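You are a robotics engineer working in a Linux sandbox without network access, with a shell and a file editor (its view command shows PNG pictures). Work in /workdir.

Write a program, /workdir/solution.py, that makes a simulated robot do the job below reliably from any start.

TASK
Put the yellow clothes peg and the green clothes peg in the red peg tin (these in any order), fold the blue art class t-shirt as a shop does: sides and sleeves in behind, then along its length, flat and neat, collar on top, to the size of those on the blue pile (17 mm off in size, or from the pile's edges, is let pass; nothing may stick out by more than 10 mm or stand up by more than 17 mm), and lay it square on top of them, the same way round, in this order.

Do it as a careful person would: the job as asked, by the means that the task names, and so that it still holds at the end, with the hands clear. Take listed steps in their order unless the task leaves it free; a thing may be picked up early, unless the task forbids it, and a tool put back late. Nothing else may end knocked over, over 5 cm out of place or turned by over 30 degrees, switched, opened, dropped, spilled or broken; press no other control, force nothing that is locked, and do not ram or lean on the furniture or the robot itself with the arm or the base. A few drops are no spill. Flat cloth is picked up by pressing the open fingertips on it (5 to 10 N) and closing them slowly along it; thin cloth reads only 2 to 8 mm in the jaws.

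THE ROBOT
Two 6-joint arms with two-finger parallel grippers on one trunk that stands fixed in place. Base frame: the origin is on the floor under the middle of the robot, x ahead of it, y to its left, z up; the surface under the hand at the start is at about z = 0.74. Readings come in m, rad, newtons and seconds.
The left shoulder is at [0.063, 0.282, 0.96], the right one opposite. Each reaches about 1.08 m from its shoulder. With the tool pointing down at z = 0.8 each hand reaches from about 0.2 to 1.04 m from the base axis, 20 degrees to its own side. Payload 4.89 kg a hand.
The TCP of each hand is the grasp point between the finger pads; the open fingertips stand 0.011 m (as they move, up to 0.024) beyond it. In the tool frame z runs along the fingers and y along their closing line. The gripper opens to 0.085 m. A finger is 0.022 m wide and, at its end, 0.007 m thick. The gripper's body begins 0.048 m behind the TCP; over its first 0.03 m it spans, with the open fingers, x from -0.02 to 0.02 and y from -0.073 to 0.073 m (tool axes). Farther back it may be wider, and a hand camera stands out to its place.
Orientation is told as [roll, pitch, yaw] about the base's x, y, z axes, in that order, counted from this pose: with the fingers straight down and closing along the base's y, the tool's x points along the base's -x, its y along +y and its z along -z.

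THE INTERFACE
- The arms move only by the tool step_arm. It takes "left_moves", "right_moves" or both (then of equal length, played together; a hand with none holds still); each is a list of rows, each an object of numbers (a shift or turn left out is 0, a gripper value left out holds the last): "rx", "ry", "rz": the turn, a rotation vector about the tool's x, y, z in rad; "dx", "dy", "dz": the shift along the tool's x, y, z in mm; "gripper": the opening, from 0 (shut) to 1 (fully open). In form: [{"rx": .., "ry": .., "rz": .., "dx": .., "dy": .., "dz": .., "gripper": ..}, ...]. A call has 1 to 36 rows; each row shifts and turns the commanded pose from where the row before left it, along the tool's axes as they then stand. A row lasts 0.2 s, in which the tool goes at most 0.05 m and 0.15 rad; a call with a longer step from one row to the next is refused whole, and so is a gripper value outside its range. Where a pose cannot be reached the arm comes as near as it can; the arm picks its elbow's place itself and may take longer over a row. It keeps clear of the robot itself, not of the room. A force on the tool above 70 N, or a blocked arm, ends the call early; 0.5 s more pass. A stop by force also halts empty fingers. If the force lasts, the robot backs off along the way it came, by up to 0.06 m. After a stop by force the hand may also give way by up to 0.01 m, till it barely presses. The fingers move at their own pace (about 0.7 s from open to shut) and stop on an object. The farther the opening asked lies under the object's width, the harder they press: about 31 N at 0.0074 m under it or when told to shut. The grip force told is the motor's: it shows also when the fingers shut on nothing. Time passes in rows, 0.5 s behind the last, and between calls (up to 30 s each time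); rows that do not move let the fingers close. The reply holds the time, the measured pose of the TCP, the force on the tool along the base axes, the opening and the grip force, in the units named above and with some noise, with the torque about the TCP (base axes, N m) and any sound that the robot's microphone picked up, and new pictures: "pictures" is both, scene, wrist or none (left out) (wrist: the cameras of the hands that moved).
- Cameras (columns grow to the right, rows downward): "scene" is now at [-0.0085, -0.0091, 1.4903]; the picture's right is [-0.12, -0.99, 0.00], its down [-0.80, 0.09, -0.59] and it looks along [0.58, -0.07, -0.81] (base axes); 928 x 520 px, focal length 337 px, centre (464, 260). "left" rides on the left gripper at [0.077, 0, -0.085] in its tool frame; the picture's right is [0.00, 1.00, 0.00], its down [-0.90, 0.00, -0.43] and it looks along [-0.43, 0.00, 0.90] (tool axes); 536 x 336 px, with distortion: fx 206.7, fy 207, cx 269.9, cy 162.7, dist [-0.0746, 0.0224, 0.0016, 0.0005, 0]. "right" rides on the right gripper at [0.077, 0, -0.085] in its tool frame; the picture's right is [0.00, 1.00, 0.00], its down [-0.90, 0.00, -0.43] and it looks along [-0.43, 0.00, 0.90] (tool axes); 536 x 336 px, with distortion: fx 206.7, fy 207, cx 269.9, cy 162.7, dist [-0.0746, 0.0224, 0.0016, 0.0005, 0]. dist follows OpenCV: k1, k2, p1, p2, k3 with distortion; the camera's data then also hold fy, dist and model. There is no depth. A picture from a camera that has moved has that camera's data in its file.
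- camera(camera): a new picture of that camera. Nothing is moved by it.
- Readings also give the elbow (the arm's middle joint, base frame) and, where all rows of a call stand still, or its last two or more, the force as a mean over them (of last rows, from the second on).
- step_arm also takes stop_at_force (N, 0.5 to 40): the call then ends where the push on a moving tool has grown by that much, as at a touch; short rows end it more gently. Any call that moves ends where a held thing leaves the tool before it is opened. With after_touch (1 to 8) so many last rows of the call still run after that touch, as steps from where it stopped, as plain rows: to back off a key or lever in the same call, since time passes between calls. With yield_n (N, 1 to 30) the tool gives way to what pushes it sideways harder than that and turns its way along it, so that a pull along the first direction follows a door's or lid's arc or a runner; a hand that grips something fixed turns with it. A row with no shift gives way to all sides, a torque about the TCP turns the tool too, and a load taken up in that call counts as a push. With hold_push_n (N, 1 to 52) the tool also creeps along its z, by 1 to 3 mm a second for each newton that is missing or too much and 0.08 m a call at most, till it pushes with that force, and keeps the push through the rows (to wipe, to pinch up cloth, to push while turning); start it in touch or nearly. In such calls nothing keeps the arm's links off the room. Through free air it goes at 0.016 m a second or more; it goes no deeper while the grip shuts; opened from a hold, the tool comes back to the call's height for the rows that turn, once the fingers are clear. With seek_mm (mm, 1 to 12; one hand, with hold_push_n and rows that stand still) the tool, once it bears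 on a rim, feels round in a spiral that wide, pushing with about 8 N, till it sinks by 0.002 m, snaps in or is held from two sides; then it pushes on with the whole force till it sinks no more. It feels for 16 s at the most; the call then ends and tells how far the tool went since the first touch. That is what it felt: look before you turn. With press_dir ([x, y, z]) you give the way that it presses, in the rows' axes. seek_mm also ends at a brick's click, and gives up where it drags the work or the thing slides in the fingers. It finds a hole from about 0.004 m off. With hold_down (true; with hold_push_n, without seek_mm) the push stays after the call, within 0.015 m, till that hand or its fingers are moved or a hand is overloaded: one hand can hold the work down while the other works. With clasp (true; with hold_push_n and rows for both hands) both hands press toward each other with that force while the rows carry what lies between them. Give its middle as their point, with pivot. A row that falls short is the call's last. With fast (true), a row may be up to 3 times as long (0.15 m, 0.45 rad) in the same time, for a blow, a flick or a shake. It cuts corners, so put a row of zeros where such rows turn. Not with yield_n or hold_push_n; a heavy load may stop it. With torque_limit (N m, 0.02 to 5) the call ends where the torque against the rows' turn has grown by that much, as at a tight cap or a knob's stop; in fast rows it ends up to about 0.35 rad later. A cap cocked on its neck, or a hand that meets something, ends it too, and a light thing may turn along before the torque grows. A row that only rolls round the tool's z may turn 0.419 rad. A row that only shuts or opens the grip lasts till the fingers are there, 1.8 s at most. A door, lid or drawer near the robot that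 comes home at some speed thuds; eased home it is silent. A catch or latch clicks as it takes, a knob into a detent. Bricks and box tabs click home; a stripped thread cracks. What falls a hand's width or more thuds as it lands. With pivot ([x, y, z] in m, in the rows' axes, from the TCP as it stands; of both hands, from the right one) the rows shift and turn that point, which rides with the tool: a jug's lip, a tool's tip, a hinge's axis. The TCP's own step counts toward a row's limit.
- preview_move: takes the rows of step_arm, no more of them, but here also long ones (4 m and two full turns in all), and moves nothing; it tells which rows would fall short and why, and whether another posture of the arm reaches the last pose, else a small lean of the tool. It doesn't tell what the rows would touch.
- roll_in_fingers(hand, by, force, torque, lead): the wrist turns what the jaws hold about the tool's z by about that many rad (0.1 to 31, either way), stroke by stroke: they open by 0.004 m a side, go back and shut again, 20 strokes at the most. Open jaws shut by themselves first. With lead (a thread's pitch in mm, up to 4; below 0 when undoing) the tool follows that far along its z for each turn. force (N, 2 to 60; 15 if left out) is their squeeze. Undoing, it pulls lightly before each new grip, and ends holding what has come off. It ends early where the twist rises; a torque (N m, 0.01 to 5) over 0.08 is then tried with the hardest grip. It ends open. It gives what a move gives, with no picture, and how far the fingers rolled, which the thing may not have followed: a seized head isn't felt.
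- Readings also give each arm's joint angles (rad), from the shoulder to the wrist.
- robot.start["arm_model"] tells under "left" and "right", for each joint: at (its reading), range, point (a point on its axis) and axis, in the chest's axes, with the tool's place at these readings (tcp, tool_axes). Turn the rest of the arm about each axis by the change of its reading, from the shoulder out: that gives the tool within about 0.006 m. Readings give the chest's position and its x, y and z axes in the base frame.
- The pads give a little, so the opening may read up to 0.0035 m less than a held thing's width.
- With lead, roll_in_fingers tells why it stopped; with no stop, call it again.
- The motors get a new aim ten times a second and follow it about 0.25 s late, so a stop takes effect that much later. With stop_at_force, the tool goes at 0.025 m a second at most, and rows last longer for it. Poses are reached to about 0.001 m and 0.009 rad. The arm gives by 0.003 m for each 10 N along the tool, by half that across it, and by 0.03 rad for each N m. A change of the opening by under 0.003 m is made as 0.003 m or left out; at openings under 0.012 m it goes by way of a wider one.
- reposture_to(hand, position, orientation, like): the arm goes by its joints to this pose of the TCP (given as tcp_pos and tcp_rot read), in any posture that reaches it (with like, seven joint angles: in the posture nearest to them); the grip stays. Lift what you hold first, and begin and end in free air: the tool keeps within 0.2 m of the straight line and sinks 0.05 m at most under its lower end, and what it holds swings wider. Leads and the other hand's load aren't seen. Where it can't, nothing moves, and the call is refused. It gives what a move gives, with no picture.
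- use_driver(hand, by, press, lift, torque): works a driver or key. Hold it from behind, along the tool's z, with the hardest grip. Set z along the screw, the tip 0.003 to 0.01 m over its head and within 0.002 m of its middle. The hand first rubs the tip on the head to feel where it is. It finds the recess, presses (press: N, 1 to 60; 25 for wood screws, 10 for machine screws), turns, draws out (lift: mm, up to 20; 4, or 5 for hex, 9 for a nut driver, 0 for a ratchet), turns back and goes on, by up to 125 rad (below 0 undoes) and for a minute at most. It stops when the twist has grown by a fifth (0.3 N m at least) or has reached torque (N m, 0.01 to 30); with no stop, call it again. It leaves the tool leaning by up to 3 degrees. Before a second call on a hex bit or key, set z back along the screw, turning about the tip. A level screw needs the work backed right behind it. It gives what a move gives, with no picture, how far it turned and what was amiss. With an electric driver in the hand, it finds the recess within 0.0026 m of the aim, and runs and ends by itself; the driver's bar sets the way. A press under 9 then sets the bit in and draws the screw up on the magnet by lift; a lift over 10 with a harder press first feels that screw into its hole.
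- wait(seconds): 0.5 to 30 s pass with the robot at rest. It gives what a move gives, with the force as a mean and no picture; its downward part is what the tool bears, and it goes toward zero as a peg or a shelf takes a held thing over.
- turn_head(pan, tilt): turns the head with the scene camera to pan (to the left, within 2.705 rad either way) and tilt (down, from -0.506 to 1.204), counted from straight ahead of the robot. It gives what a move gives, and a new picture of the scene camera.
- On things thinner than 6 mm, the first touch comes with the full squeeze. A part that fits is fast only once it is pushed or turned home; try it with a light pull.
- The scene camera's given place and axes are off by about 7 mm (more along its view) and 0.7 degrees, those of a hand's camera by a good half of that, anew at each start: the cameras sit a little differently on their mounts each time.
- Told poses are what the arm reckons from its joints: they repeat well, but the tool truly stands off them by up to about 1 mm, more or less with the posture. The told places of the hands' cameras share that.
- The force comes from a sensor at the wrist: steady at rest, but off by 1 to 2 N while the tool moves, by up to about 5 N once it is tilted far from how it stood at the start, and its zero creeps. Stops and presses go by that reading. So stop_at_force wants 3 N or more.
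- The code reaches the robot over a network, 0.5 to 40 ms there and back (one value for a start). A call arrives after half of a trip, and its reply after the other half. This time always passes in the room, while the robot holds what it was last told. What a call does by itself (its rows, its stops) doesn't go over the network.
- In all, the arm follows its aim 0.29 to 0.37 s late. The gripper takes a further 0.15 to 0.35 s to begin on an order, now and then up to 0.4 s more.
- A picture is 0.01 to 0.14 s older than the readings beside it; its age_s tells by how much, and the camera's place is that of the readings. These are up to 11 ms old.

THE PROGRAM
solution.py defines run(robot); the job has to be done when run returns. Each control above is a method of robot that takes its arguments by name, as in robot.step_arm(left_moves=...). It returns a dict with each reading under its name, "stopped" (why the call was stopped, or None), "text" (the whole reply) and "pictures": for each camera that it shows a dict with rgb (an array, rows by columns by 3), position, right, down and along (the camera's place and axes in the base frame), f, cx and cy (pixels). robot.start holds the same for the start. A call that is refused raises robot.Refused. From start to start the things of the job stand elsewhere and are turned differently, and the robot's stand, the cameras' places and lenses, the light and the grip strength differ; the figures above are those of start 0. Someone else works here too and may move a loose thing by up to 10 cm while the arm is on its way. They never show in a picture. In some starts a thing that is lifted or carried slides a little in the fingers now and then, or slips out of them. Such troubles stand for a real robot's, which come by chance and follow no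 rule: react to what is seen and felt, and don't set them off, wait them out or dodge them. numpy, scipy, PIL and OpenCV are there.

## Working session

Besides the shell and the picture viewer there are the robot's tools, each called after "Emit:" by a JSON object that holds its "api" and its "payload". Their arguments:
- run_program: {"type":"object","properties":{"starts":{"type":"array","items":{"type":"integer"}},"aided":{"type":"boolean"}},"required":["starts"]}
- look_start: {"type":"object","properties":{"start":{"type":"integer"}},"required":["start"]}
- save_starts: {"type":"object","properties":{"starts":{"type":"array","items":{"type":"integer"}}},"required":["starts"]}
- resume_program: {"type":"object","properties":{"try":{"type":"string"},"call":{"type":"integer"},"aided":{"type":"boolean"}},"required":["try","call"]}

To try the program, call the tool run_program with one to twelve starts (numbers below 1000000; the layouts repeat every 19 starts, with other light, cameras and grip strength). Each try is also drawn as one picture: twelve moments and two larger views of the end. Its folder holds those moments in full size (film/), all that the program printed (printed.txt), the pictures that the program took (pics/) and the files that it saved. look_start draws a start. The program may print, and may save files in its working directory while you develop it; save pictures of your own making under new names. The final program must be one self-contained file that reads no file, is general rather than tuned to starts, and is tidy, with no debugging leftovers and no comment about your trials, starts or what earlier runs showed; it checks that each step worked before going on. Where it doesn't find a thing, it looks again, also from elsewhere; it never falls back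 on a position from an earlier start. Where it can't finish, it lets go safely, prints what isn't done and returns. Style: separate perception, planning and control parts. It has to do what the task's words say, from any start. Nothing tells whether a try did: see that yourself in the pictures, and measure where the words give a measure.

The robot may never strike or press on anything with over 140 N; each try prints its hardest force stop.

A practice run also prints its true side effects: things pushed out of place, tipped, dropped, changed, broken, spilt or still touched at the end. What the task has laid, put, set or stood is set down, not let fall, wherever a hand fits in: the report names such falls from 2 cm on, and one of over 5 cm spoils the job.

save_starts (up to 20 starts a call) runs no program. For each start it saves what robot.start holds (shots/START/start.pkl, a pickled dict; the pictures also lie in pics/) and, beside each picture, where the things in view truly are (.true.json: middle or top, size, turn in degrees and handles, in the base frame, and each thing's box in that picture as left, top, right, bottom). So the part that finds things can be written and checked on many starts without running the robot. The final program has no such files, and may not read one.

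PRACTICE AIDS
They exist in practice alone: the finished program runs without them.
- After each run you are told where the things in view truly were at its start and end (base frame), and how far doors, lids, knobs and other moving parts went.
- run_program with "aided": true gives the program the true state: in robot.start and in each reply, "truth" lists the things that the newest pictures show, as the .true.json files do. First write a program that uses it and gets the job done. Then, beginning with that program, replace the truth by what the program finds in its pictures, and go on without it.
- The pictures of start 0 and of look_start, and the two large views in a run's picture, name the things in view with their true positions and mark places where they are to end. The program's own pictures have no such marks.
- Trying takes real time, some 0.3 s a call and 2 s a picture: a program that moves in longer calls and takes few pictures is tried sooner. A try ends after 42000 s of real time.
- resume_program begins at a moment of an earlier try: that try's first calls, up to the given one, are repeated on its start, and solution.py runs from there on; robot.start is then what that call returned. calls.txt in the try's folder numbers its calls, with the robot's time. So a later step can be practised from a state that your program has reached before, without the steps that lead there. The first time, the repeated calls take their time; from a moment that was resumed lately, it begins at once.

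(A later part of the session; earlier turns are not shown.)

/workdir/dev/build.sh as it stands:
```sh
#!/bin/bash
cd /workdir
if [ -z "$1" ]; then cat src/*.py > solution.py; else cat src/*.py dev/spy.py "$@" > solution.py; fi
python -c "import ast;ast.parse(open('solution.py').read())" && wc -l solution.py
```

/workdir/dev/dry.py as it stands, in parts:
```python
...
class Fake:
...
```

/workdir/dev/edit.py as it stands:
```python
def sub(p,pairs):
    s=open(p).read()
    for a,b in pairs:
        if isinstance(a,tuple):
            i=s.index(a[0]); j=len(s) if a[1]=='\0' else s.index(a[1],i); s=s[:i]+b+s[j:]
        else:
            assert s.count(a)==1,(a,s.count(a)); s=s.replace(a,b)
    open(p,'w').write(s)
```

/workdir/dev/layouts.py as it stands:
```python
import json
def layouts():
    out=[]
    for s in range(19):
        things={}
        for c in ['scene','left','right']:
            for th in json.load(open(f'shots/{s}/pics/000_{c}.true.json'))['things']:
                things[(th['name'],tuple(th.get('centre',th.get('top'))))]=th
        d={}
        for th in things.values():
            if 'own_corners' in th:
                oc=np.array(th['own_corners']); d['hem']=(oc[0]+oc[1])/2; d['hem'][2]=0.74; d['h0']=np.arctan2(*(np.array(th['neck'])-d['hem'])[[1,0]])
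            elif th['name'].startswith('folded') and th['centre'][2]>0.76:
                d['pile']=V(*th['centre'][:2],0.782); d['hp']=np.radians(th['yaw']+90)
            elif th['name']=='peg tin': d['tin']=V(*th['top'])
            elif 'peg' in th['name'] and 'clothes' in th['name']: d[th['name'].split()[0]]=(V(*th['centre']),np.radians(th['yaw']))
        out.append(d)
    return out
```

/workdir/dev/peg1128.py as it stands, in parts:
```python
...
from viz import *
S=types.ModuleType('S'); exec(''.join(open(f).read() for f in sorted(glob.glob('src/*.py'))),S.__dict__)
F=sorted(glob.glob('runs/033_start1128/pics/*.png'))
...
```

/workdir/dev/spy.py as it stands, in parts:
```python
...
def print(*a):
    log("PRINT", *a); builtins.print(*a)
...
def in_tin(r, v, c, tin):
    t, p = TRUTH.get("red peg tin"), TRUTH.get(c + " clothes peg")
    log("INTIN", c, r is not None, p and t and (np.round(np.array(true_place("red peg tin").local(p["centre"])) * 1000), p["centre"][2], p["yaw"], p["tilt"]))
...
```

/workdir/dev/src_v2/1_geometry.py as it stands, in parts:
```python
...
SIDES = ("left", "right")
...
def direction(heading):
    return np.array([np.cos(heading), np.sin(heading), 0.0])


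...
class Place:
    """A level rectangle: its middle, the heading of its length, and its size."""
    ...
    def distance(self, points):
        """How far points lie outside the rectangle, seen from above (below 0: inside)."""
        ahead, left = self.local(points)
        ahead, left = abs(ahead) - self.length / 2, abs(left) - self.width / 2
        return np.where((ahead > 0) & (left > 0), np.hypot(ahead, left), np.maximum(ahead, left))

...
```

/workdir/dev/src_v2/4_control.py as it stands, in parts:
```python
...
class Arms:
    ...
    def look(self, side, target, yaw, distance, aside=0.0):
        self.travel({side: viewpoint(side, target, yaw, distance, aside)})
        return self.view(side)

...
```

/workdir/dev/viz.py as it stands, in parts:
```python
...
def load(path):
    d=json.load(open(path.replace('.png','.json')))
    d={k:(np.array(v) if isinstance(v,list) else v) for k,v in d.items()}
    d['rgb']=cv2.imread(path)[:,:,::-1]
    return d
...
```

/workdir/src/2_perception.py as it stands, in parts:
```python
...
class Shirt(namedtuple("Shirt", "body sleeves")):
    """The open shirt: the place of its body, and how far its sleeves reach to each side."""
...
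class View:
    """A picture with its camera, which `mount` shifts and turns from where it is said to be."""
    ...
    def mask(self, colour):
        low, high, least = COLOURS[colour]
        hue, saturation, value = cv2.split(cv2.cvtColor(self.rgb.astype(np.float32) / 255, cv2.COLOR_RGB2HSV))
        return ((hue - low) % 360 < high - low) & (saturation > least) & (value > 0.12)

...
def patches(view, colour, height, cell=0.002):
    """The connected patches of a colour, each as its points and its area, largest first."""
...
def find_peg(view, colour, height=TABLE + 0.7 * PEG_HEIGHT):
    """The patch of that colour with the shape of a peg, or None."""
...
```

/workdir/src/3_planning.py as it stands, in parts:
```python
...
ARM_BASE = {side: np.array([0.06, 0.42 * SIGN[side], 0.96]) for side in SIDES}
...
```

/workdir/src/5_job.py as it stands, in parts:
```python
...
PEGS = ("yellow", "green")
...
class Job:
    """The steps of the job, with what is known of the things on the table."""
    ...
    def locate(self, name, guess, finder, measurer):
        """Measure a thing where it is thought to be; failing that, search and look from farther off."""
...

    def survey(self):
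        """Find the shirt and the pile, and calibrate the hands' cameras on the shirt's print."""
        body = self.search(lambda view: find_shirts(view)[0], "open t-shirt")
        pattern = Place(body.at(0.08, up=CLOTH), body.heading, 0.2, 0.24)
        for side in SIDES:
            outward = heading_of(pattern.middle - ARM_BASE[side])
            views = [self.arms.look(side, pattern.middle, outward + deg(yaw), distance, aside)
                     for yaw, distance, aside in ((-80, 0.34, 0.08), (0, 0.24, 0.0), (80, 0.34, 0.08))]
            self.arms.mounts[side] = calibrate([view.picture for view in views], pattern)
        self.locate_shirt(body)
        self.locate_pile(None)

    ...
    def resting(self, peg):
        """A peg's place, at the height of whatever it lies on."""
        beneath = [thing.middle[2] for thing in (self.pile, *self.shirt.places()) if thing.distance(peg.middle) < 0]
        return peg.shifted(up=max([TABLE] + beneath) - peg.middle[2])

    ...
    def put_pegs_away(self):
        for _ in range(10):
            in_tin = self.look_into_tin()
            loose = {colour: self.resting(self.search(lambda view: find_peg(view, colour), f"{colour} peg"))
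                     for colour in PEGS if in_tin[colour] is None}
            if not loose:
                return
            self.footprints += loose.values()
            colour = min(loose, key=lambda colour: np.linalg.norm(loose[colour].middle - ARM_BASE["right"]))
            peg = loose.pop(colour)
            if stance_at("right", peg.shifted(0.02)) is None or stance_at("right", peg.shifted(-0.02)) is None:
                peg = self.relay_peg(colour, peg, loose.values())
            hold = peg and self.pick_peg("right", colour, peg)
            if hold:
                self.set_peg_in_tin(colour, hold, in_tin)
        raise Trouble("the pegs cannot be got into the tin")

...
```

View /workdir/view/a.png

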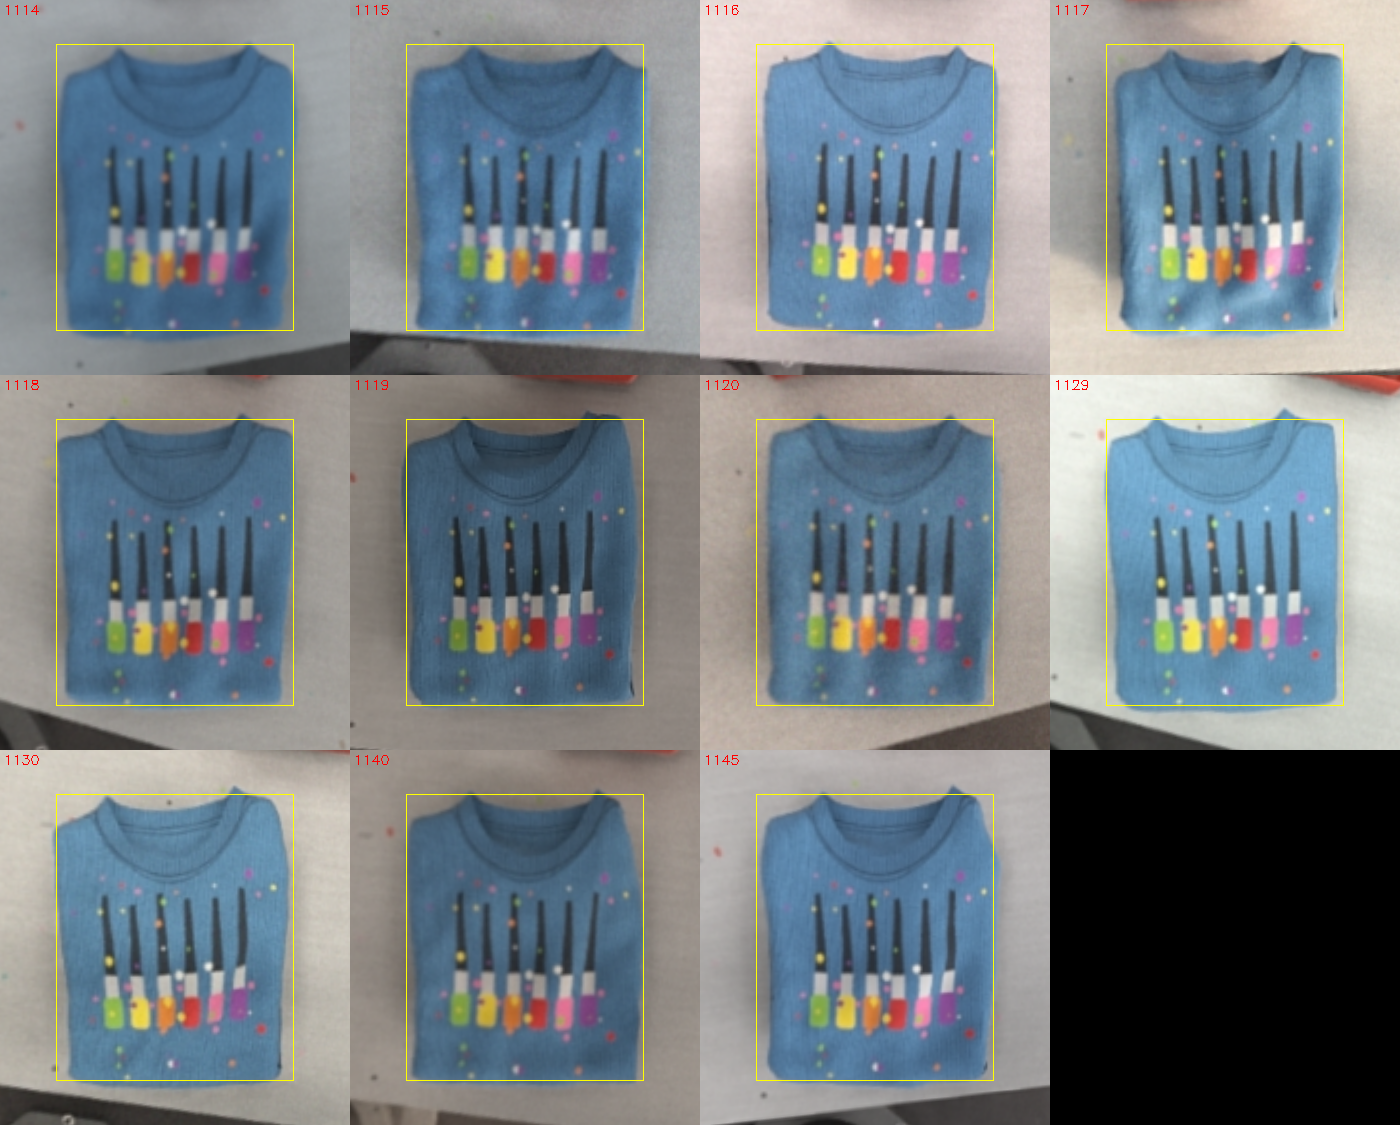

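```bash
cd /workdir && export OMP_NUM_THREADS=1 && python - <<'E'
import sys; sys.path.insert(0,'dev')
from edit import sub
sub('src/5_job.py',[
('''    def survey(self):''','''    def locate_peg(self, colour):
        def measurer(peg, farther):
            side = min(SIDES, key=lambda side: np.linalg.norm(peg.middle - ARM_BASE[side]))
            return find_peg(self.arms.look(side, peg.middle, 0.0, 0.28 + farther), colour)

        peg = self.resting(self.locate(f"{colour} peg", None, lambda view: find_peg(view, colour), measurer))
        self.footprints.append(peg)
        return peg

    def survey(self):'''),
(('''            loose = {colour: self.resting(self.search''','''            colour = min(loose'''),
'''            loose = {colour: self.locate_peg(colour) for colour in PEGS if in_tin[colour] is None}
            if not loose:
                return
'''),
])
E
python dev/dry.py; head -30 runs/033_start1114/calls.txt | cut -c1-200; ls runs | wc -l; ls runs/033_start1114
```

```text
0 t=281 calls 96 pics 39 cpu 3 {'strip': ([0.59, 0.05], 50), 'end': 'Done: the pegs are in the tin and the t-shirt lies folded on the pile.'} []
1 t=285 calls 96 pics 39 cpu 4 {'strip': ([0.69, 0.05], 50), 'end': 'Done: the pegs are in the tin and the t-shirt lies folded on the pile.'} []
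2 t=319 calls 116 pics 43 cpu 4 {'relay': [[0.6, 0.27], [0.6, 0.27]], 'strip': ([0.71, 0.13], 50), 'end': 'Done: the pegs are in the tin and the t-shirt lies folded on the pile.'} []
3 t=297 calls 106 pics 41 cpu 5 {'relay': [[0.73, -0.15]], 'strip': ([0.71, 0.16], 45), 'end': 'Done: the pegs are in the tin and the t-shirt lies folded on the pile.'} []
4 t=301 calls 106 pics 41 cpu 4 {'relay': [[0.65, 0.23]], 'strip': ([0.72, 0.11], 50), 'end': 'Done: the pegs are in the tin and the t-shirt lies folded on the pile.'} []
5 t=315 calls 116 pics 43 cpu 5 {'relay': [[0.48, 0.04], [0.48, 0.04]], 'strip': ([0.68, 0.19], 50), 'end': 'Done: the pegs are in the tin and the t-shirt lies folded on the pile.'} []
6 t=322 calls 116 pics 43 cpu 5 {'relay': [[0.48, 0.35], [0.72, -0.09]], 'strip': ([0.67, 0.19], 50), 'end': 'Done: the pegs are in the tin and the t-shirt lies folded on the pile.'} []
7 t=318 calls 116 pics 43 cpu 3 {'relay': [[0.62, 0.26], [0.62, 0.26]], 'strip': ([0.77, 0.14], 35), 'end': 'Done: the pegs are in the tin and the t-shirt lies folded on the pile.'} []
8 t=305 calls 106 pics 41 cpu 3 {'relay': [[0.64, 0.24]], 'strip': ([0.76, 0.12], 40), 'end': 'Done: the pegs are in the tin and the t-shirt lies folded on the pile.'} []
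9 t=318 calls 116 pics 43 cpu 3 {'relay': [[0.64, 0.37], [0.68, 0.35]], 'strip': ([0.77, 0.14], 35), 'end': 'Done: the pegs are in the tin and the t-shirt lies folded on the pile.'} []
10 t=299 calls 106 pics 41 cpu 3 {'relay': [[0.56, 0.31]], 'strip': ([0.69, 0.1], 50), 'end': 'Done: the pegs are in the tin and the t-shirt lies folded on the pile.'} []
11 t=284 calls 96 pics 39 cpu 3 {'strip': ([0.69, 0.11], 50), 'end': 'Done: the pegs are in the tin and the t-shirt lies folded on the pile.'} []
12 t=290 calls 106 pics 41 cpu 3 {'relay': [[0.49, 0.35]], 'strip': ([0.59, 0.15], 60), 'end': 'Done: the pegs are in the tin and the t-shirt lies folded on the pile.'} []
13 t=320 calls 116 pics 43 cpu 4 {'relay': [[0.63, 0.39], [0.63, 0.39]], 'strip': ([0.7, 0.19], 45), 'end': 'Done: the pegs are in the tin and the t-shirt lies folded on the pile.'} []
14 t=284 calls 96 pics 39 cpu 5 {'strip': ([0.7, 0.09], 50), 'end': 'Done: the pegs are in the tin and the t-shirt lies folded on the pile.'} []
15 t=286 calls 96 pics 39 cpu 4 {'strip': ([0.64, 0.05], 50), 'end': 'Done: the pegs are in the tin and the t-shirt lies folded on the pile.'} []
16 t=302 calls 106 pics 41 cpu 4 {'relay': [[0.57, 0.27]], 'strip': ([0.73, 0.13], 45), 'end': 'Done: the pegs are in the tin and the t-shirt lies folded on the pile.'} []
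17 t=318 calls 116 pics 43 cpu 4 {'relay': [[0.61, 0.26], [0.61, 0.26]], 'strip': ([0.72, 0.11], 50), 'end': 'Done: the pegs are in the tin and the t-shirt lies folded on the pile.'} []
18 t=319 calls 116 pics 43 cpu 4 {'relay': [[0.71, -0.08], [0.71, -0.08]], 'strip': ([0.7, 0.18], 45), 'end': 'Done: the pegs are in the tin and the t-shirt lies folded on the pile.'} []
1 2.6 s step_arm
2 3.7 s turn_head
3 8.2 s step_arm
4 9.2 s wait
5 9.2 s camera
6 12.0 s step_arm
7 13.1 s wait
8 13.1 s camera
9 16.8 s step_arm
10 17.8 s wait
11 17.8 s camera
12 21.7 s step_arm
13 22.7 s wait
14 22.7 s camera
15 25.6 s step_arm
16 26.6 s wait
17 26.6 s camera
18 29.4 s step_arm
19 30.5 s wait
20 30.5 s camera
21 34.5 s step_arm
22 35.5 s wait
23 35.6 s camera
24 39.8 s step_arm
25 40.9 s wait
26 40.9 s camera
27 45.2 s step_arm
28 46.2 s turn_head
29 50.0 s step_arm
30 51.1 s wait
185
calls.txt
film
film.png
pics
printed.txt
solution.py
```

```bash
cd /workdir && export OMP_NUM_THREADS=1 && cat > dev/pegmc.py <<'E'
# dry runs of the peg part alone with biased cameras: pegmc.py COUNT seed
import sys; sys.path.insert(0,'dev')
import dry as D, numpy as np, collections
S=D.S; r=np.random.default_rng(int(sys.argv[2])); C=collections.Counter()
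for k in range(int(sys.argv[1])):
    n=k%19; f=D.Fake(n,int(r.integers(1e9)) if k>=57 else None); l=f.L
    body=S.Place(l['hem']+0.224*S.direction(l['h0'])+0.004*S.UP,l['h0'],.448,.332); pile=S.Place(l['pile'],l['hp'],.229,.189)
    sb=0.04*S.direction(r.uniform(0,7)); wb=0.005*S.direction(r.uniform(0,7))
    S.find_shirts=lambda v:(body,pile); S.measure_shirt=lambda v,g:S.Shirt(body,.256); S.measure_pile=lambda v,g:pile
    S.find_tin=lambda v:f.tin; S.calibrate=lambda p,q:np.zeros(6)
    def fp(v,c,h=None):
        p=f.pegs[c]; b=sb if v.rgb.shape[1]>900 else wb if h is None else 0*wb
        return S.Place(p.middle+b,p.heading+(r.normal(0,0.05) if h is None else 0),.08,.021)
    S.find_peg=fp
    S.peg_in_tin=lambda v,c,t:(f.pegs[c].middle if t.distance(f.pegs[c].middle)<0 else None)
    S.tin_is_there=lambda *a:True; S.table_edge=lambda v,p:S.Place((l['tin'][0]-0.37,p.middle[1],0.74))
    job=S.Job(f); rounds=[0]; lit=job.look_into_tin
    def cnt(): rounds[0]+=1; return lit()
    job.look_into_tin=cnt
    try: job.survey(); job.put_pegs_away(); res=rounds[0]
    except S.Trouble as t: res=str(t)
    C[res]+=1; worst=min([float(o.split()[-1]) for o in f.out],default=0)
    if res!=3 or worst<-0.008: print(k,n,res,f.out,flush=True)
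print(C)
E
python dev/pegmc.py 190 1 & python dev/pegmc.py 190 2; wait
```

```text
Counter({3: 190})
Counter({3: 190})
```

```bash
cd /workdir && export OMP_NUM_THREADS=1 && sed 's#^S=D.S;#S=D.S; exec(open("dev/solution_v3.py").read(),S.__dict__);#' dev/pegmc.py > dev/pegmc_old.py && python dev/pegmc_old.py 76 1 | tail -8; dev/build.sh && cp solution.py dev/solution_v4.py && awk 'length>120' solution.py | wc -l
```

```text
9 9 the pegs cannot be got into the tin []
26 7 the pegs cannot be got into the tin []
61 4 the pegs cannot be got into the tin []
72 15 the pegs cannot be got into the tin []
Counter({3: 72, 'the pegs cannot be got into the tin': 4})
1218 solution.py
0
```

Emit:
{"api": "run_program", "payload": {"starts": [1128,1159,1160,1161,1162,1163,1164,1165,1166,1167,1168,1169]}}

```text
start 1128: the program ran to its end; ended at 315 s after 176 calls; force stops 0; side effects: none; picture: runs/034_start1128/film.png
truly, at the start (base frame, m): yellow clothes peg middle [0.677, 0.308, 0.748], turned -7.0 degrees; peg tin top [0.91, -0.345, 0.744], turned -90.0 degrees; green clothes peg middle [0.738, 0.432, 0.748], turned 124.0 degrees; blue art class t-shirt middle [0.797, 0.049, 0.742], its own corners (two of the hem, then the upper outer ends) [[0.543, 0.179, 0.742], [0.593, -0.151, 0.742], [0.949, -0.183, 0.743], [0.872, 0.316, 0.743]], the middle of its top edge [0.998, 0.08, 0.742], 100% lying open; folded blue t-shirt middle [0.676, -0.256, 0.771], turned -95.0 degrees; folded blue t-shirt middle [0.686, -0.258, 0.75], turned -98.0 degrees
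truly, at the end (base frame, m): yellow clothes peg middle [0.892, -0.348, 0.752], turned -89.0 degrees; peg tin top [0.907, -0.345, 0.744], turned -89.0 degrees; green clothes peg middle [0.915, -0.347, 0.752], turned 93.0 degrees; blue art class t-shirt middle [0.666, -0.255, 0.794], its own corners (two of the hem, then the upper outer ends) [[0.763, -0.234, 0.79], [0.746, -0.271, 0.788], [0.73, -0.212, 0.795], [0.716, -0.304, 0.801]], the middle of its top edge [0.782, -0.266, 0.783], 28% lying open; folded blue t-shirt middle [0.676, -0.256, 0.771], turned -95.0 degrees; folded blue t-shirt middle [0.686, -0.258, 0.75], turned -98.0 degrees
Done: the pegs are in the tin and the t-shirt lies folded on the pile.

start 1159: the program ran to its end; ended at 87 s after 60 calls; force stops 0; side effects: none; picture: runs/034_start1159/film.png
truly, at the start (base frame, m): yellow clothes peg middle [0.54, 0.363, 0.748], turned -123.0 degrees; peg tin top [0.71, -0.445, 0.744], turned -90.0 degrees; green clothes peg middle [0.496, 0.155, 0.748], turned 21.0 degrees; blue art class t-shirt middle [0.606, -0.039, 0.742], its own corners (two of the hem, then the upper outer ends) [[0.358, 0.102, 0.742], [0.393, -0.229, 0.742], [0.747, -0.278, 0.743], [0.694, 0.224, 0.743]], the middle of its top edge [0.808, -0.018, 0.742], 100% lying open; red peg tin middle [0.71, -0.445, 0.757], turned -90.0 degrees; folded blue t-shirt middle [0.494, -0.389, 0.771], turned -82.0 degrees; folded blue t-shirt middle [0.506, -0.379, 0.75], turned -85.0 degrees
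truly, at the end (base frame, m): yellow clothes peg middle [0.54, 0.363, 0.748], turned -123.0 degrees; peg tin top [0.71, -0.445, 0.744], turned -90.0 degrees; green clothes peg middle [0.496, 0.155, 0.748], turned 21.0 degrees; blue art class t-shirt middle [0.606, -0.039, 0.742], its own corners (two of the hem, then the upper outer ends) [[0.358, 0.102, 0.742], [0.393, -0.229, 0.742], [0.747, -0.278, 0.743], [0.694, 0.224, 0.743]], the middle of its top edge [0.808, -0.018, 0.742], 100% lying open; folded blue t-shirt middle [0.494, -0.389, 0.771], turned -82.0 degrees; folded blue t-shirt middle [0.506, -0.379, 0.75], turned -85.0 degrees; red peg tin middle [0.71, -0.445, 0.757], turned -90.0 degrees
Stopped, as the yellow peg cannot be made out.  Not done: put the pegs in the tin; fold the t-shirt and lay it on the pile.

start 1160: the program ran to its end; ended at 274 s after 146 calls; force stops 0; side effects: none; picture: runs/034_start1160/film.png
truly, at the start (base frame, m): yellow clothes peg middle [0.49, 0.319, 0.748], turned -61.0 degrees; peg tin top [0.81, -0.445, 0.744], turned -90.0 degrees; green clothes peg middle [0.647, 0.219, 0.748], turned 124.0 degrees; blue art class t-shirt middle [0.706, -0.039, 0.742], its own corners (two of the hem, then the upper outer ends) [[0.458, 0.102, 0.742], [0.493, -0.229, 0.742], [0.847, -0.278, 0.743], [0.794, 0.224, 0.743]], the middle of its top edge [0.908, -0.018, 0.742], 100% lying open; folded blue t-shirt middle [0.584, -0.368, 0.771], turned -95.0 degrees; folded blue t-shirt middle [0.594, -0.371, 0.75], turned -98.0 degrees; red peg tin middle [0.81, -0.445, 0.757], turned -90.0 degrees
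truly, at the end (base frame, m): yellow clothes peg middle [0.799, -0.449, 0.752], turned 90.0 degrees; peg tin top [0.811, -0.445, 0.744], turned -89.0 degrees; green clothes peg middle [0.818, -0.449, 0.752], turned -91.0 degrees; blue art class t-shirt middle [0.572, -0.366, 0.794], its own corners (two of the hem, then the upper outer ends) [[0.668, -0.323, 0.786], [0.646, -0.38, 0.788], [0.642, -0.325, 0.793], [0.611, -0.417, 0.798]], the middle of its top edge [0.69, -0.382, 0.783], 29% lying open; folded blue t-shirt middle [0.581, -0.368, 0.771], turned -95.0 degrees; folded blue t-shirt middle [0.591, -0.37, 0.75], turned -98.0 degrees; red peg tin middle [0.811, -0.445, 0.757], turned -89.0 degrees
Done: the pegs are in the tin and the t-shirt lies folded on the pile.

start 1161: the program ran to its end; ended at 320 s after 176 calls; force stops 0; side effects: none; picture: runs/034_start1161/film.png
truly, at the start (base frame, m): yellow clothes peg middle [0.624, 0.39, 0.748], turned -131.0 degrees; peg tin top [0.81, -0.345, 0.744], turned -90.0 degrees; green clothes peg middle [0.783, 0.415, 0.748], turned -69.0 degrees; blue art class t-shirt middle [0.732, 0.047, 0.742], its own corners (two of the hem, then the upper outer ends) [[0.48, 0.18, 0.742], [0.526, -0.15, 0.742], [0.88, -0.187, 0.743], [0.811, 0.313, 0.743]], the middle of its top edge [0.933, 0.075, 0.742], 100% lying open; folded blue t-shirt middle [0.611, -0.296, 0.771], turned -80.0 degrees; folded blue t-shirt middle [0.622, -0.284, 0.75], turned -83.0 degrees; red peg tin middle [0.81, -0.345, 0.757], turned -90.0 degrees
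truly, at the end (base frame, m): yellow clothes peg middle [0.799, -0.348, 0.752], turned 90.0 degrees; peg tin top [0.808, -0.345, 0.744], turned -90.0 degrees; green clothes peg middle [0.821, -0.347, 0.752], turned -90.0 degrees; blue art class t-shirt middle [0.599, -0.298, 0.794], its own corners (two of the hem, then the upper outer ends) [[0.676, -0.263, 0.797], [0.678, -0.312, 0.796], [0.657, -0.277, 0.796], [0.654, -0.33, 0.806]], the middle of its top edge [0.715, -0.28, 0.783], 28% lying open; folded blue t-shirt middle [0.611, -0.296, 0.771], turned -80.0 degrees; folded blue t-shirt middle [0.622, -0.284, 0.75], turned -83.0 degrees; red peg tin middle [0.808, -0.345, 0.757], turned -90.0 degrees
Done: the pegs are in the tin and the t-shirt lies folded on the pile.

start 1162: the program ran to its end; ended at 301 s after 161 calls; force stops 0; side effects: none; picture: runs/034_start1162/film.png
truly, at the start (base frame, m): yellow clothes peg middle [0.534, 0.413, 0.748], turned -97.0 degrees; peg tin top [0.86, -0.295, 0.744], turned -90.0 degrees; green clothes peg middle [0.816, 0.453, 0.748], turned 172.0 degrees; blue art class t-shirt middle [0.784, 0.099, 0.742], its own corners (two of the hem, then the upper outer ends) [[0.539, 0.244, 0.742], [0.568, -0.087, 0.742], [0.92, -0.143, 0.743], [0.876, 0.36, 0.743]], the middle of its top edge [0.986, 0.116, 0.742], 100% lying open; folded blue t-shirt middle [0.627, -0.307, 0.771], turned -93.0 degrees; folded blue t-shirt middle [0.637, -0.306, 0.75], turned -95.0 degrees
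truly, at the end (base frame, m): yellow clothes peg middle [0.847, -0.303, 0.752], turned 90.0 degrees; peg tin top [0.857, -0.295, 0.744], turned -89.0 degrees; green clothes peg middle [0.87, -0.294, 0.753], turned 89.0 degrees; blue art class t-shirt middle [0.616, -0.308, 0.795], its own corners (two of the hem, then the upper outer ends) [[0.716, -0.268, 0.79], [0.706, -0.322, 0.793], [0.678, -0.27, 0.799], [0.653, -0.357, 0.799]], the middle of its top edge [0.729, -0.323, 0.783], 27% lying open; folded blue t-shirt middle [0.627, -0.307, 0.771], turned -93.0 degrees; folded blue t-shirt middle [0.637, -0.306, 0.75], turned -95.0 degrees
Done: the pegs are in the tin and the t-shirt lies folded on the pile.

start 1163: the program ran to its end; ended at 312 s after 161 calls; force stops 0; side effects: none; picture: runs/034_start1163/film.png
truly, at the start (base frame, m): yellow clothes peg middle [0.643, 0.248, 0.748], turned 174.0 degrees; peg tin top [0.86, -0.395, 0.744], turned -90.0 degrees; green clothes peg middle [0.752, 0.34, 0.748], turned -152.0 degrees; blue art class t-shirt middle [0.756, 0.011, 0.742], its own corners (two of the hem, then the upper outer ends) [[0.508, 0.152, 0.742], [0.543, -0.179, 0.742], [0.897, -0.228, 0.743], [0.844, 0.274, 0.743]], the middle of its top edge [0.958, 0.032, 0.742], 100% lying open; folded blue t-shirt middle [0.622, -0.405, 0.771], turned -93.0 degrees; folded blue t-shirt middle [0.632, -0.405, 0.75], turned -96.0 degrees; red peg tin middle [0.86, -0.395, 0.757], turned -90.0 degrees
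truly, at the end (base frame, m): yellow clothes peg middle [0.849, -0.395, 0.752], turned 89.0 degrees; peg tin top [0.858, -0.395, 0.744], turned -90.0 degrees; green clothes peg middle [0.875, -0.396, 0.753], turned 85.0 degrees; blue art class t-shirt middle [0.613, -0.406, 0.794], its own corners (two of the hem, then the upper outer ends) [[0.713, -0.369, 0.788], [0.692, -0.405, 0.792], [0.674, -0.357, 0.793], [0.651, -0.445, 0.795]], the middle of its top edge [0.727, -0.42, 0.783], 27% lying open; folded blue t-shirt middle [0.622, -0.405, 0.771], turned -93.0 degrees; folded blue t-shirt middle [0.632, -0.405, 0.75], turned -96.0 degrees; red peg tin middle [0.858, -0.395, 0.757], turned -90.0 degrees
Done: the pegs are in the tin and the t-shirt lies folded on the pile.

start 1164: the program ran to its end; ended at 318 s after 176 calls; force stops 0; side effects: none; picture: runs/034_start1164/film.png
truly, at the start (base frame, m): yellow clothes peg middle [0.629, 0.566, 0.748], turned -178.0 degrees; peg tin top [0.81, -0.245, 0.744], turned -90.0 degrees; green clothes peg middle [0.861, 0.486, 0.748], turned 175.0 degrees; blue art class t-shirt middle [0.756, 0.175, 0.742], its own corners (two of the hem, then the upper outer ends) [[0.505, 0.309, 0.742], [0.549, -0.021, 0.742], [0.903, -0.06, 0.743], [0.836, 0.44, 0.743]], the middle of its top edge [0.957, 0.202, 0.742], 100% lying open; folded blue t-shirt middle [0.58, -0.187, 0.771], turned -97.0 degrees; folded blue t-shirt middle [0.59, -0.191, 0.75], turned -100.0 degrees; red peg tin middle [0.81, -0.245, 0.757], turned -90.0 degrees
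truly, at the end (base frame, m): yellow clothes peg middle [0.799, -0.241, 0.752], turned -90.0 degrees; peg tin top [0.809, -0.245, 0.744], turned -90.0 degrees; green clothes peg middle [0.831, -0.243, 0.753], turned -89.0 degrees; blue art class t-shirt middle [0.568, -0.187, 0.794], its own corners (two of the hem, then the upper outer ends) [[0.672, -0.128, 0.783], [0.651, -0.225, 0.789], [0.633, -0.157, 0.786], [0.61, -0.243, 0.8]], the middle of its top edge [0.684, -0.203, 0.783], 29% lying open; folded blue t-shirt middle [0.58, -0.187, 0.771], turned -97.0 degrees
Done: the pegs are in the tin and the t-shirt lies folded on the pile.

start 1165: the program ran to its end; ended at 325 s after 176 calls; force stops 0; side effects: none; picture: runs/034_start1165/film.png
truly, at the start (base frame, m): yellow clothes peg middle [0.572, 0.443, 0.748], turned 107.0 degrees; peg tin top [0.81, -0.245, 0.744], turned -90.0 degrees; green clothes peg middle [0.76, 0.544, 0.748], turned 133.0 degrees; blue art class t-shirt middle [0.761, 0.158, 0.742], its own corners (two of the hem, then the upper outer ends) [[0.513, 0.298, 0.742], [0.549, -0.033, 0.742], [0.903, -0.081, 0.743], [0.847, 0.421, 0.743]], the middle of its top edge [0.963, 0.18, 0.742], 100% lying open; folded blue t-shirt middle [0.579, -0.262, 0.771], turned -83.0 degrees; folded blue t-shirt middle [0.59, -0.253, 0.75], turned -86.0 degrees
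truly, at the end (base frame, m): yellow clothes peg middle [0.8, -0.244, 0.752], turned 90.0 degrees; peg tin top [0.81, -0.245, 0.744], turned -90.0 degrees; green clothes peg middle [0.821, -0.242, 0.752], turned -90.0 degrees; blue art class t-shirt middle [0.569, -0.265, 0.794], its own corners (two of the hem, then the upper outer ends) [[0.65, -0.236, 0.791], [0.659, -0.268, 0.788], [0.618, -0.209, 0.792], [0.613, -0.316, 0.798]], the middle of its top edge [0.686, -0.255, 0.783], 28% lying open; folded blue t-shirt middle [0.579, -0.262, 0.771], turned -83.0 degrees; folded blue t-shirt middle [0.59, -0.253, 0.75], turned -86.0 degrees
Done: the pegs are in the tin and the t-shirt lies folded on the pile.

start 1166: the program ran to its end; ended at 326 s after 176 calls; force stops 0; side effects: none; picture: runs/034_start1166/film.png
truly, at the start (base frame, m): yellow clothes peg middle [0.677, 0.308, 0.748], turned -7.0 degrees; peg tin top [0.91, -0.345, 0.744], turned -90.0 degrees; green clothes peg middle [0.738, 0.432, 0.748], turned 124.0 degrees; blue art class t-shirt middle [0.797, 0.049, 0.742], its own corners (two of the hem, then the upper outer ends) [[0.543, 0.179, 0.742], [0.593, -0.151, 0.742], [0.949, -0.183, 0.743], [0.872, 0.316, 0.743]], the middle of its top edge [0.998, 0.08, 0.742], 100% lying open; folded blue t-shirt middle [0.676, -0.256, 0.771], turned -95.0 degrees; folded blue t-shirt middle [0.686, -0.258, 0.75], turned -98.0 degrees
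truly, at the end (base frame, m): yellow clothes peg middle [0.897, -0.348, 0.752], turned -91.0 degrees; peg tin top [0.911, -0.346, 0.744], turned -90.0 degrees; green clothes peg middle [0.919, -0.346, 0.752], turned 91.0 degrees; blue art class t-shirt middle [0.669, -0.255, 0.794], its own corners (two of the hem, then the upper outer ends) [[0.775, -0.22, 0.783], [0.751, -0.273, 0.791], [0.739, -0.216, 0.792], [0.716, -0.303, 0.802]], the middle of its top edge [0.78, -0.274, 0.783], 28% lying open; folded blue t-shirt middle [0.676, -0.256, 0.771], turned -95.0 degrees; folded blue t-shirt middle [0.686, -0.258, 0.75], turned -98.0 degrees
Done: the pegs are in the tin and the t-shirt lies folded on the pile.

start 1167: the program ran to its end; ended at 354 s after 181 calls; force stops 0; side effects: none; picture: runs/034_start1167/film.png
truly, at the start (base frame, m): yellow clothes peg middle [0.65, 0.241, 0.748], turned -93.0 degrees; peg tin top [0.91, -0.395, 0.744], turned -90.0 degrees; green clothes peg middle [0.788, 0.31, 0.748], turned 137.0 degrees; blue art class t-shirt middle [0.806, 0.011, 0.742], its own corners (two of the hem, then the upper outer ends) [[0.558, 0.152, 0.742], [0.593, -0.179, 0.742], [0.947, -0.228, 0.743], [0.894, 0.274, 0.743]], the middle of its top edge [1.008, 0.032, 0.742], 100% lying open; folded blue t-shirt middle [0.691, -0.342, 0.771], turned -75.0 degrees; folded blue t-shirt middle [0.701, -0.329, 0.75], turned -78.0 degrees
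truly, at the end (base frame, m): yellow clothes peg middle [0.894, -0.396, 0.752], turned 91.0 degrees; peg tin top [0.907, -0.395, 0.744], turned -89.0 degrees; green clothes peg middle [0.919, -0.395, 0.753], turned 90.0 degrees; blue art class t-shirt middle [0.679, -0.347, 0.793], its own corners (two of the hem, then the upper outer ends) [[0.756, -0.299, 0.79], [0.755, -0.354, 0.793], [0.729, -0.327, 0.786], [0.743, -0.369, 0.799]], the middle of its top edge [0.792, -0.32, 0.783], 29% lying open; folded blue t-shirt middle [0.691, -0.342, 0.771], turned -75.0 degrees; folded blue t-shirt middle [0.701, -0.329, 0.75], turned -78.0 degrees
Done: the pegs are in the tin and the t-shirt lies folded on the pile.

start 1168: the program ran to its end; ended at 320 s after 176 calls; force stops 0; side effects: none; picture: runs/034_start1168/film.png
truly, at the start (base frame, m): yellow clothes peg middle [0.636, 0.382, 0.748], turned 61.0 degrees; peg tin top [0.91, -0.295, 0.744], turned -90.0 degrees; green clothes peg middle [0.815, 0.398, 0.748], turned -35.0 degrees; blue art class t-shirt middle [0.852, 0.112, 0.742], its own corners (two of the hem, then the upper outer ends) [[0.615, 0.27, 0.742], [0.627, -0.063, 0.742], [0.976, -0.136, 0.743], [0.957, 0.369, 0.743]], the middle of its top edge [1.055, 0.12, 0.742], 100% lying open; folded blue t-shirt middle [0.68, -0.21, 0.771], turned -82.0 degrees; folded blue t-shirt middle [0.691, -0.199, 0.75], turned -85.0 degrees
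truly, at the end (base frame, m): yellow clothes peg middle [0.885, -0.301, 0.752], turned -90.0 degrees; peg tin top [0.906, -0.295, 0.744], turned -90.0 degrees; green clothes peg middle [0.918, -0.302, 0.752], turned -83.0 degrees; blue art class t-shirt middle [0.671, -0.21, 0.793], its own corners (two of the hem, then the upper outer ends) [[0.755, -0.135, 0.786], [0.753, -0.225, 0.788], [0.731, -0.153, 0.791], [0.726, -0.248, 0.798]], the middle of its top edge [0.79, -0.192, 0.783], 29% lying open; folded blue t-shirt middle [0.68, -0.21, 0.771], turned -82.0 degrees
Done: the pegs are in the tin and the t-shirt lies folded on the pile.

start 1169: the program ran to its end; ended at 351 s after 181 calls; force stops 0; side effects: none; picture: runs/034_start1169/film.png
truly, at the start (base frame, m): yellow clothes peg middle [0.534, 0.378, 0.748], turned 156.0 degrees; peg tin top [0.81, -0.395, 0.744], turned -90.0 degrees; green clothes peg middle [0.497, 0.225, 0.748], turned 22.0 degrees; blue art class t-shirt middle [0.706, 0.011, 0.742], its own corners (two of the hem, then the upper outer ends) [[0.458, 0.152, 0.742], [0.493, -0.179, 0.742], [0.847, -0.228, 0.743], [0.794, 0.274, 0.743]], the middle of its top edge [0.908, 0.032, 0.742], 100% lying open; folded blue t-shirt middle [0.586, -0.313, 0.771], turned -83.0 degrees; folded blue t-shirt middle [0.598, -0.304, 0.75], turned -86.0 degrees; red peg tin middle [0.81, -0.395, 0.757], turned -90.0 degrees
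truly, at the end (base frame, m): yellow clothes peg middle [0.829, -0.404, 0.753], turned 90.0 degrees; peg tin top [0.807, -0.395, 0.744], turned -89.0 degrees; green clothes peg middle [0.796, -0.398, 0.752], turned -89.0 degrees; blue art class t-shirt middle [0.575, -0.318, 0.793], its own corners (two of the hem, then the upper outer ends) [[0.657, -0.282, 0.793], [0.668, -0.328, 0.791], [0.63, -0.268, 0.795], [0.621, -0.365, 0.801]], the middle of its top edge [0.69, -0.323, 0.783], 28% lying open; folded blue t-shirt middle [0.586, -0.313, 0.771], turned -83.0 degrees; folded blue t-shirt middle [0.598, -0.304, 0.75], turned -86.0 degrees; red peg tin middle [0.807, -0.395, 0.757], turned -89.0 degrees
Done: the pegs are in the tin and the t-shirt lies folded on the pile.
```

```bash
cd /workdir && export OMP_NUM_THREADS=1 && ls runs/034_start1159/pics | grep png && cat > dev/t1159.py <<'E'
import sys,glob,types; sys.path.insert(0,'dev')
from viz import *
S=types.ModuleType('S'); exec(''.join(open(f).read() for f in sorted(glob.glob('src/*.py'))),S.__dict__)
F=sorted(glob.glob('runs/034_start1159/pics/*.png'))
ims=[]
for f in F[-8:]:
    v=S.View(load(f)); p=S.find_peg(v,'yellow')
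    P=S.patches(v,'yellow',S.TABLE+0.011)
    print(f[-13:],p and (p.middle.round(3).tolist(),round(np.degrees(p.heading))),[(pts.mean(0)[:2].round(3).tolist(),round(a*1e4,1)) for pts,a in P[:4]])
    if 'scene' not in f:
        im=v.rgb[:,:,::-1].copy(); m=(v.mask('yellow')*255).astype(np.uint8)
        ims.append(np.hstack([im,cv2.cvtColor(m,cv2.COLOR_GRAY2BGR)]))
cv2.imwrite('view/a.png',np.vstack([ims[0],ims[-1]]))
E
python dev/t1159.py
```

```text
000_left.png
000_right.png
000_scene.png
002_scene.png
006_left.png
009_left.png
013_left.png
017_right.png
020_right.png
024_right.png
028_left.png
032_right.png
035_scene.png
038_right.png
042_right.png
045_scene.png
048_right.png
050_scene.png
053_left.png
055_scene.png
058_left.png
060_scene.png
063_left.png
065_scene.png
068_left.png
050_scene.png ([0.527, 0.382, 0.751], 56) [([0.527, 0.381], np.float64(15.1)), ([0.302, 0.193], np.float64(0.9)), ([0.301, -0.006], np.float64(0.8)), ([0.303, 0.067], np.float64(0.8))]
/053_left.png None [([0.554, 0.383], np.float64(4.2)), ([0.64, -0.008], np.float64(0.1))]
055_scene.png ([0.527, 0.381, 0.751], 57) [([0.526, 0.381], np.float64(15.0)), ([0.301, 0.189], np.float64(1.1)), ([0.424, -0.361], np.float64(0.6)), ([0.3, 0.018], np.float64(0.6))]
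/058_left.png None [([0.554, 0.383], np.float64(4.2)), ([0.64, -0.008], np.float64(0.2)), ([0.539, 0.359], np.float64(0.1))]
060_scene.png ([0.527, 0.382, 0.751], 56) [([0.527, 0.381], np.float64(15.0)), ([0.302, 0.013], np.float64(1.0)), ([0.424, -0.361], np.float64(0.6)), ([0.302, -0.034], np.float64(0.5))]
/063_left.png None [([0.555, 0.383], np.float64(3.6)), ([0.641, -0.01], np.float64(0.1)), ([0.539, 0.358], np.float64(0.0))]
065_scene.png ([0.527, 0.381, 0.751], 56) [([0.527, 0.381], np.float64(15.0)), ([0.301, 0.224], np.float64(1.1)), ([0.3, -0.013], np.float64(0.8)), ([0.302, -0.144], np.float64(0.5))]
/068_left.png None [([0.554, 0.383], np.float64(3.8)), ([0.642, -0.012], np.float64(0.2)), ([0.538, 0.358], np.float64(0.1))]
```

View /workdir/view/a.png

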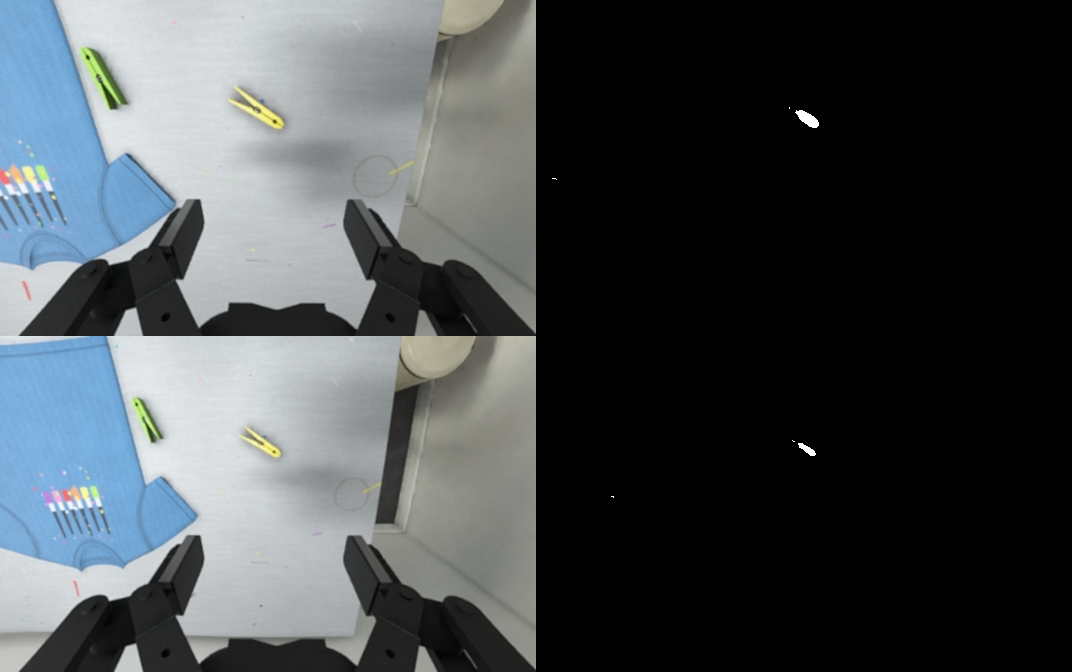

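```bash
cd /workdir && ls shots | wc -l && ls shots | sort -n | tr '\n' ' ' | cut -c1-900; echo; cat dev/viz.py; ls dev; ls runs | cut -c1-3 | sort | uniq -c | tr '\n' ' '; df -h . | tail -1
```

```text
43
0 1 2 3 4 5 6 7 8 9 10 11 12 13 14 15 16 17 18 21 32 40 51 59 70 78 89 97 108 116 127 135 146 154 165 173 184 192 203 211 222 230 241 

import json, cv2, numpy as np
def load(path):
    d=json.load(open(path.replace('.png','.json')))
    d={k:(np.array(v) if isinstance(v,list) else v) for k,v in d.items()}
    d['rgb']=cv2.imread(path)[:,:,::-1]
    return d
def project(c,P):
    q=P-c['position']
    z=q@c['along']; x=q@c['right']/z; y=q@c['down']/z
    if 'dist' in c:
        k1,k2,p1,p2,k3=c['dist']; r2=x*x+y*y; k=1+k1*r2+k2*r2*r2+k3*r2**3
        x,y=x*k+2*p1*x*y+p2*(r2+2*x*x), y*k+p1*(r2+2*y*y)+2*p2*x*y
    u=c['f']*x+c['cx']; v=c.get('fy',c['f'])*y+c['cy']
    u=np.where(z>0.01,u,-9); return u,v
def top(c,origin,yaw,a0,a1,b0,b1,z,res=0.001,grid=0.05):
    """image up = +a, image left = +b"""
    a=np.arange(a1,a0,-res); b=np.arange(b1,b0,-res)
    B,A=np.meshgrid(b,a)
    u=np.array([np.cos(yaw),np.sin(yaw)]); v=np.array([-u[1],u[0]])
    P=np.dstack([origin[0]+A*u[0]+B*v[0],origin[1]+A*u[1]+B*v[1],np.full_like(A,z)])
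    U,Vv=project(c,P)
    im=cv2.remap(np.ascontiguousarray(c['rgb'][:,:,::-1]),U.astype(np.float32),Vv.astype(np.float32),cv2.INTER_CUBIC)
    if grid:
        ov=im.copy()
        for g in np.arange(np.ceil(a0/grid),a1/grid)*grid:
            y=int(round((a1-g)/res)); cv2.line(ov,(0,y),(im.shape[1],y),(0,255,255),1); cv2.putText(im,'%d'%round(g*1000),(2,y-2),0,0.4,(0,0,255),1); cv2.putText(ov,'%d'%round(g*1000),(2,y-2),0,0.4,(0,0,255),1)
        for g in np.arange(np.ceil(b0/grid),b1/grid)*grid:
            x=int(round((b1-g)/res)); cv2.line(ov,(x,0),(x,im.shape[0]),(0,255,255),1); cv2.putText(im,'%d'%round(g*1000),(x+2,12),0,0.4,(0,0,255),1); cv2.putText(ov,'%d'%round(g*1000),(x+2,12),0,0.4,(0,0,255),1)
        im=cv2.addWeighted(im,0.75,ov,0.25,0)
    return im
base.py
build.sh
dry.py
e1.py
e10.py
e11.py
e2.py
e3.py
e4.py
e5.py
e6.py
e7.py
e8.py
e9.py
edit.py
fake.py
h2.py
harness.py
hmap.py
keys.py
kin.py
layouts.py
lib.py
m_full.py
m_pegs.py
m_res.py
m_var.py
mc.py
mkkeys.py
mkres.py
mkvar.py
mont.py
one.py
p029.txt
peg1128.py
pegmc.py
pegmc_old.py
plan.py
plan1054.py
pland.py
r_pat.py
r_pinch.py
r_push.py
r_stop.py
rep.py
rep2.py
rep3.py
rep4.py
rep5.py
skew.py
solution_v1.py
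solution_v3.py
solution_v4.py
spy.py
src_v2
sum.py
t1128.py
t1159.py
tips.py
viz.py
      1 002       1 003       1 004       2 005       1 006      10 008       1 009       1 010       1 011      12 013       1 014       3 015      12 016      12 017      12 018      12 019       1 020       1 021      12 022       1 023       1 024      12 025       1 026      12 027       1 028      12 029      12 030      12 031      12 032      12 033      12 034 /dev/vda        252G  4.8G   77G   6% /
```

Emit:
{"api": "save_starts", "payload": {"starts": [2000,2001,2002,2003,2004,2005,2006,2007,2008,2009,2010,2011,2012,2013,2014,2015,2016,2017,2018,2019]}}

```text
shots/2000: start.pkl, pics/000_scene.true.json, pics/000_right.true.json, pics/000_left.true.json
shots/2001: start.pkl, pics/000_scene.true.json, pics/000_right.true.json, pics/000_left.true.json
shots/2002: start.pkl, pics/000_scene.true.json, pics/000_right.true.json, pics/000_left.true.json
shots/2003: start.pkl, pics/000_scene.true.json, pics/000_right.true.json, pics/000_left.true.json
shots/2004: start.pkl, pics/000_scene.true.json, pics/000_right.true.json, pics/000_left.true.json
shots/2005: start.pkl, pics/000_scene.true.json, pics/000_right.true.json, pics/000_left.true.json
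shots/2006: start.pkl, pics/000_scene.true.json, pics/000_right.true.json, pics/000_left.true.json
shots/2007: start.pkl, pics/000_scene.true.json, pics/000_right.true.json, pics/000_left.true.json
shots/2008: start.pkl, pics/000_scene.true.json, pics/000_right.true.json, pics/000_left.true.json
shots/2009: start.pkl, pics/000_scene.true.json, pics/000_right.true.json, pics/000_left.true.json
shots/2010: start.pkl, pics/000_scene.true.json, pics/000_right.true.json, pics/000_left.true.json
shots/2011: start.pkl, pics/000_scene.true.json, pics/000_right.true.json, pics/000_left.true.json
shots/2012: start.pkl, pics/000_scene.true.json, pics/000_right.true.json, pics/000_left.true.json
shots/2013: start.pkl, pics/000_scene.true.json, pics/000_right.true.json, pics/000_left.true.json
shots/2014: start.pkl, pics/000_scene.true.json, pics/000_right.true.json, pics/000_left.true.json
shots/2015: start.pkl, pics/000_scene.true.json, pics/000_right.true.json, pics/000_left.true.json
shots/2016: start.pkl, pics/000_scene.true.json, pics/000_right.true.json, pics/000_left.true.json
shots/2017: start.pkl, pics/000_scene.true.json, pics/000_right.true.json, pics/000_left.true.json
shots/2018: start.pkl, pics/000_scene.true.json, pics/000_right.true.json, pics/000_left.true.json
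shots/2019: start.pkl, pics/000_scene.true.json, pics/000_right.true.json, pics/000_left.true.json
```

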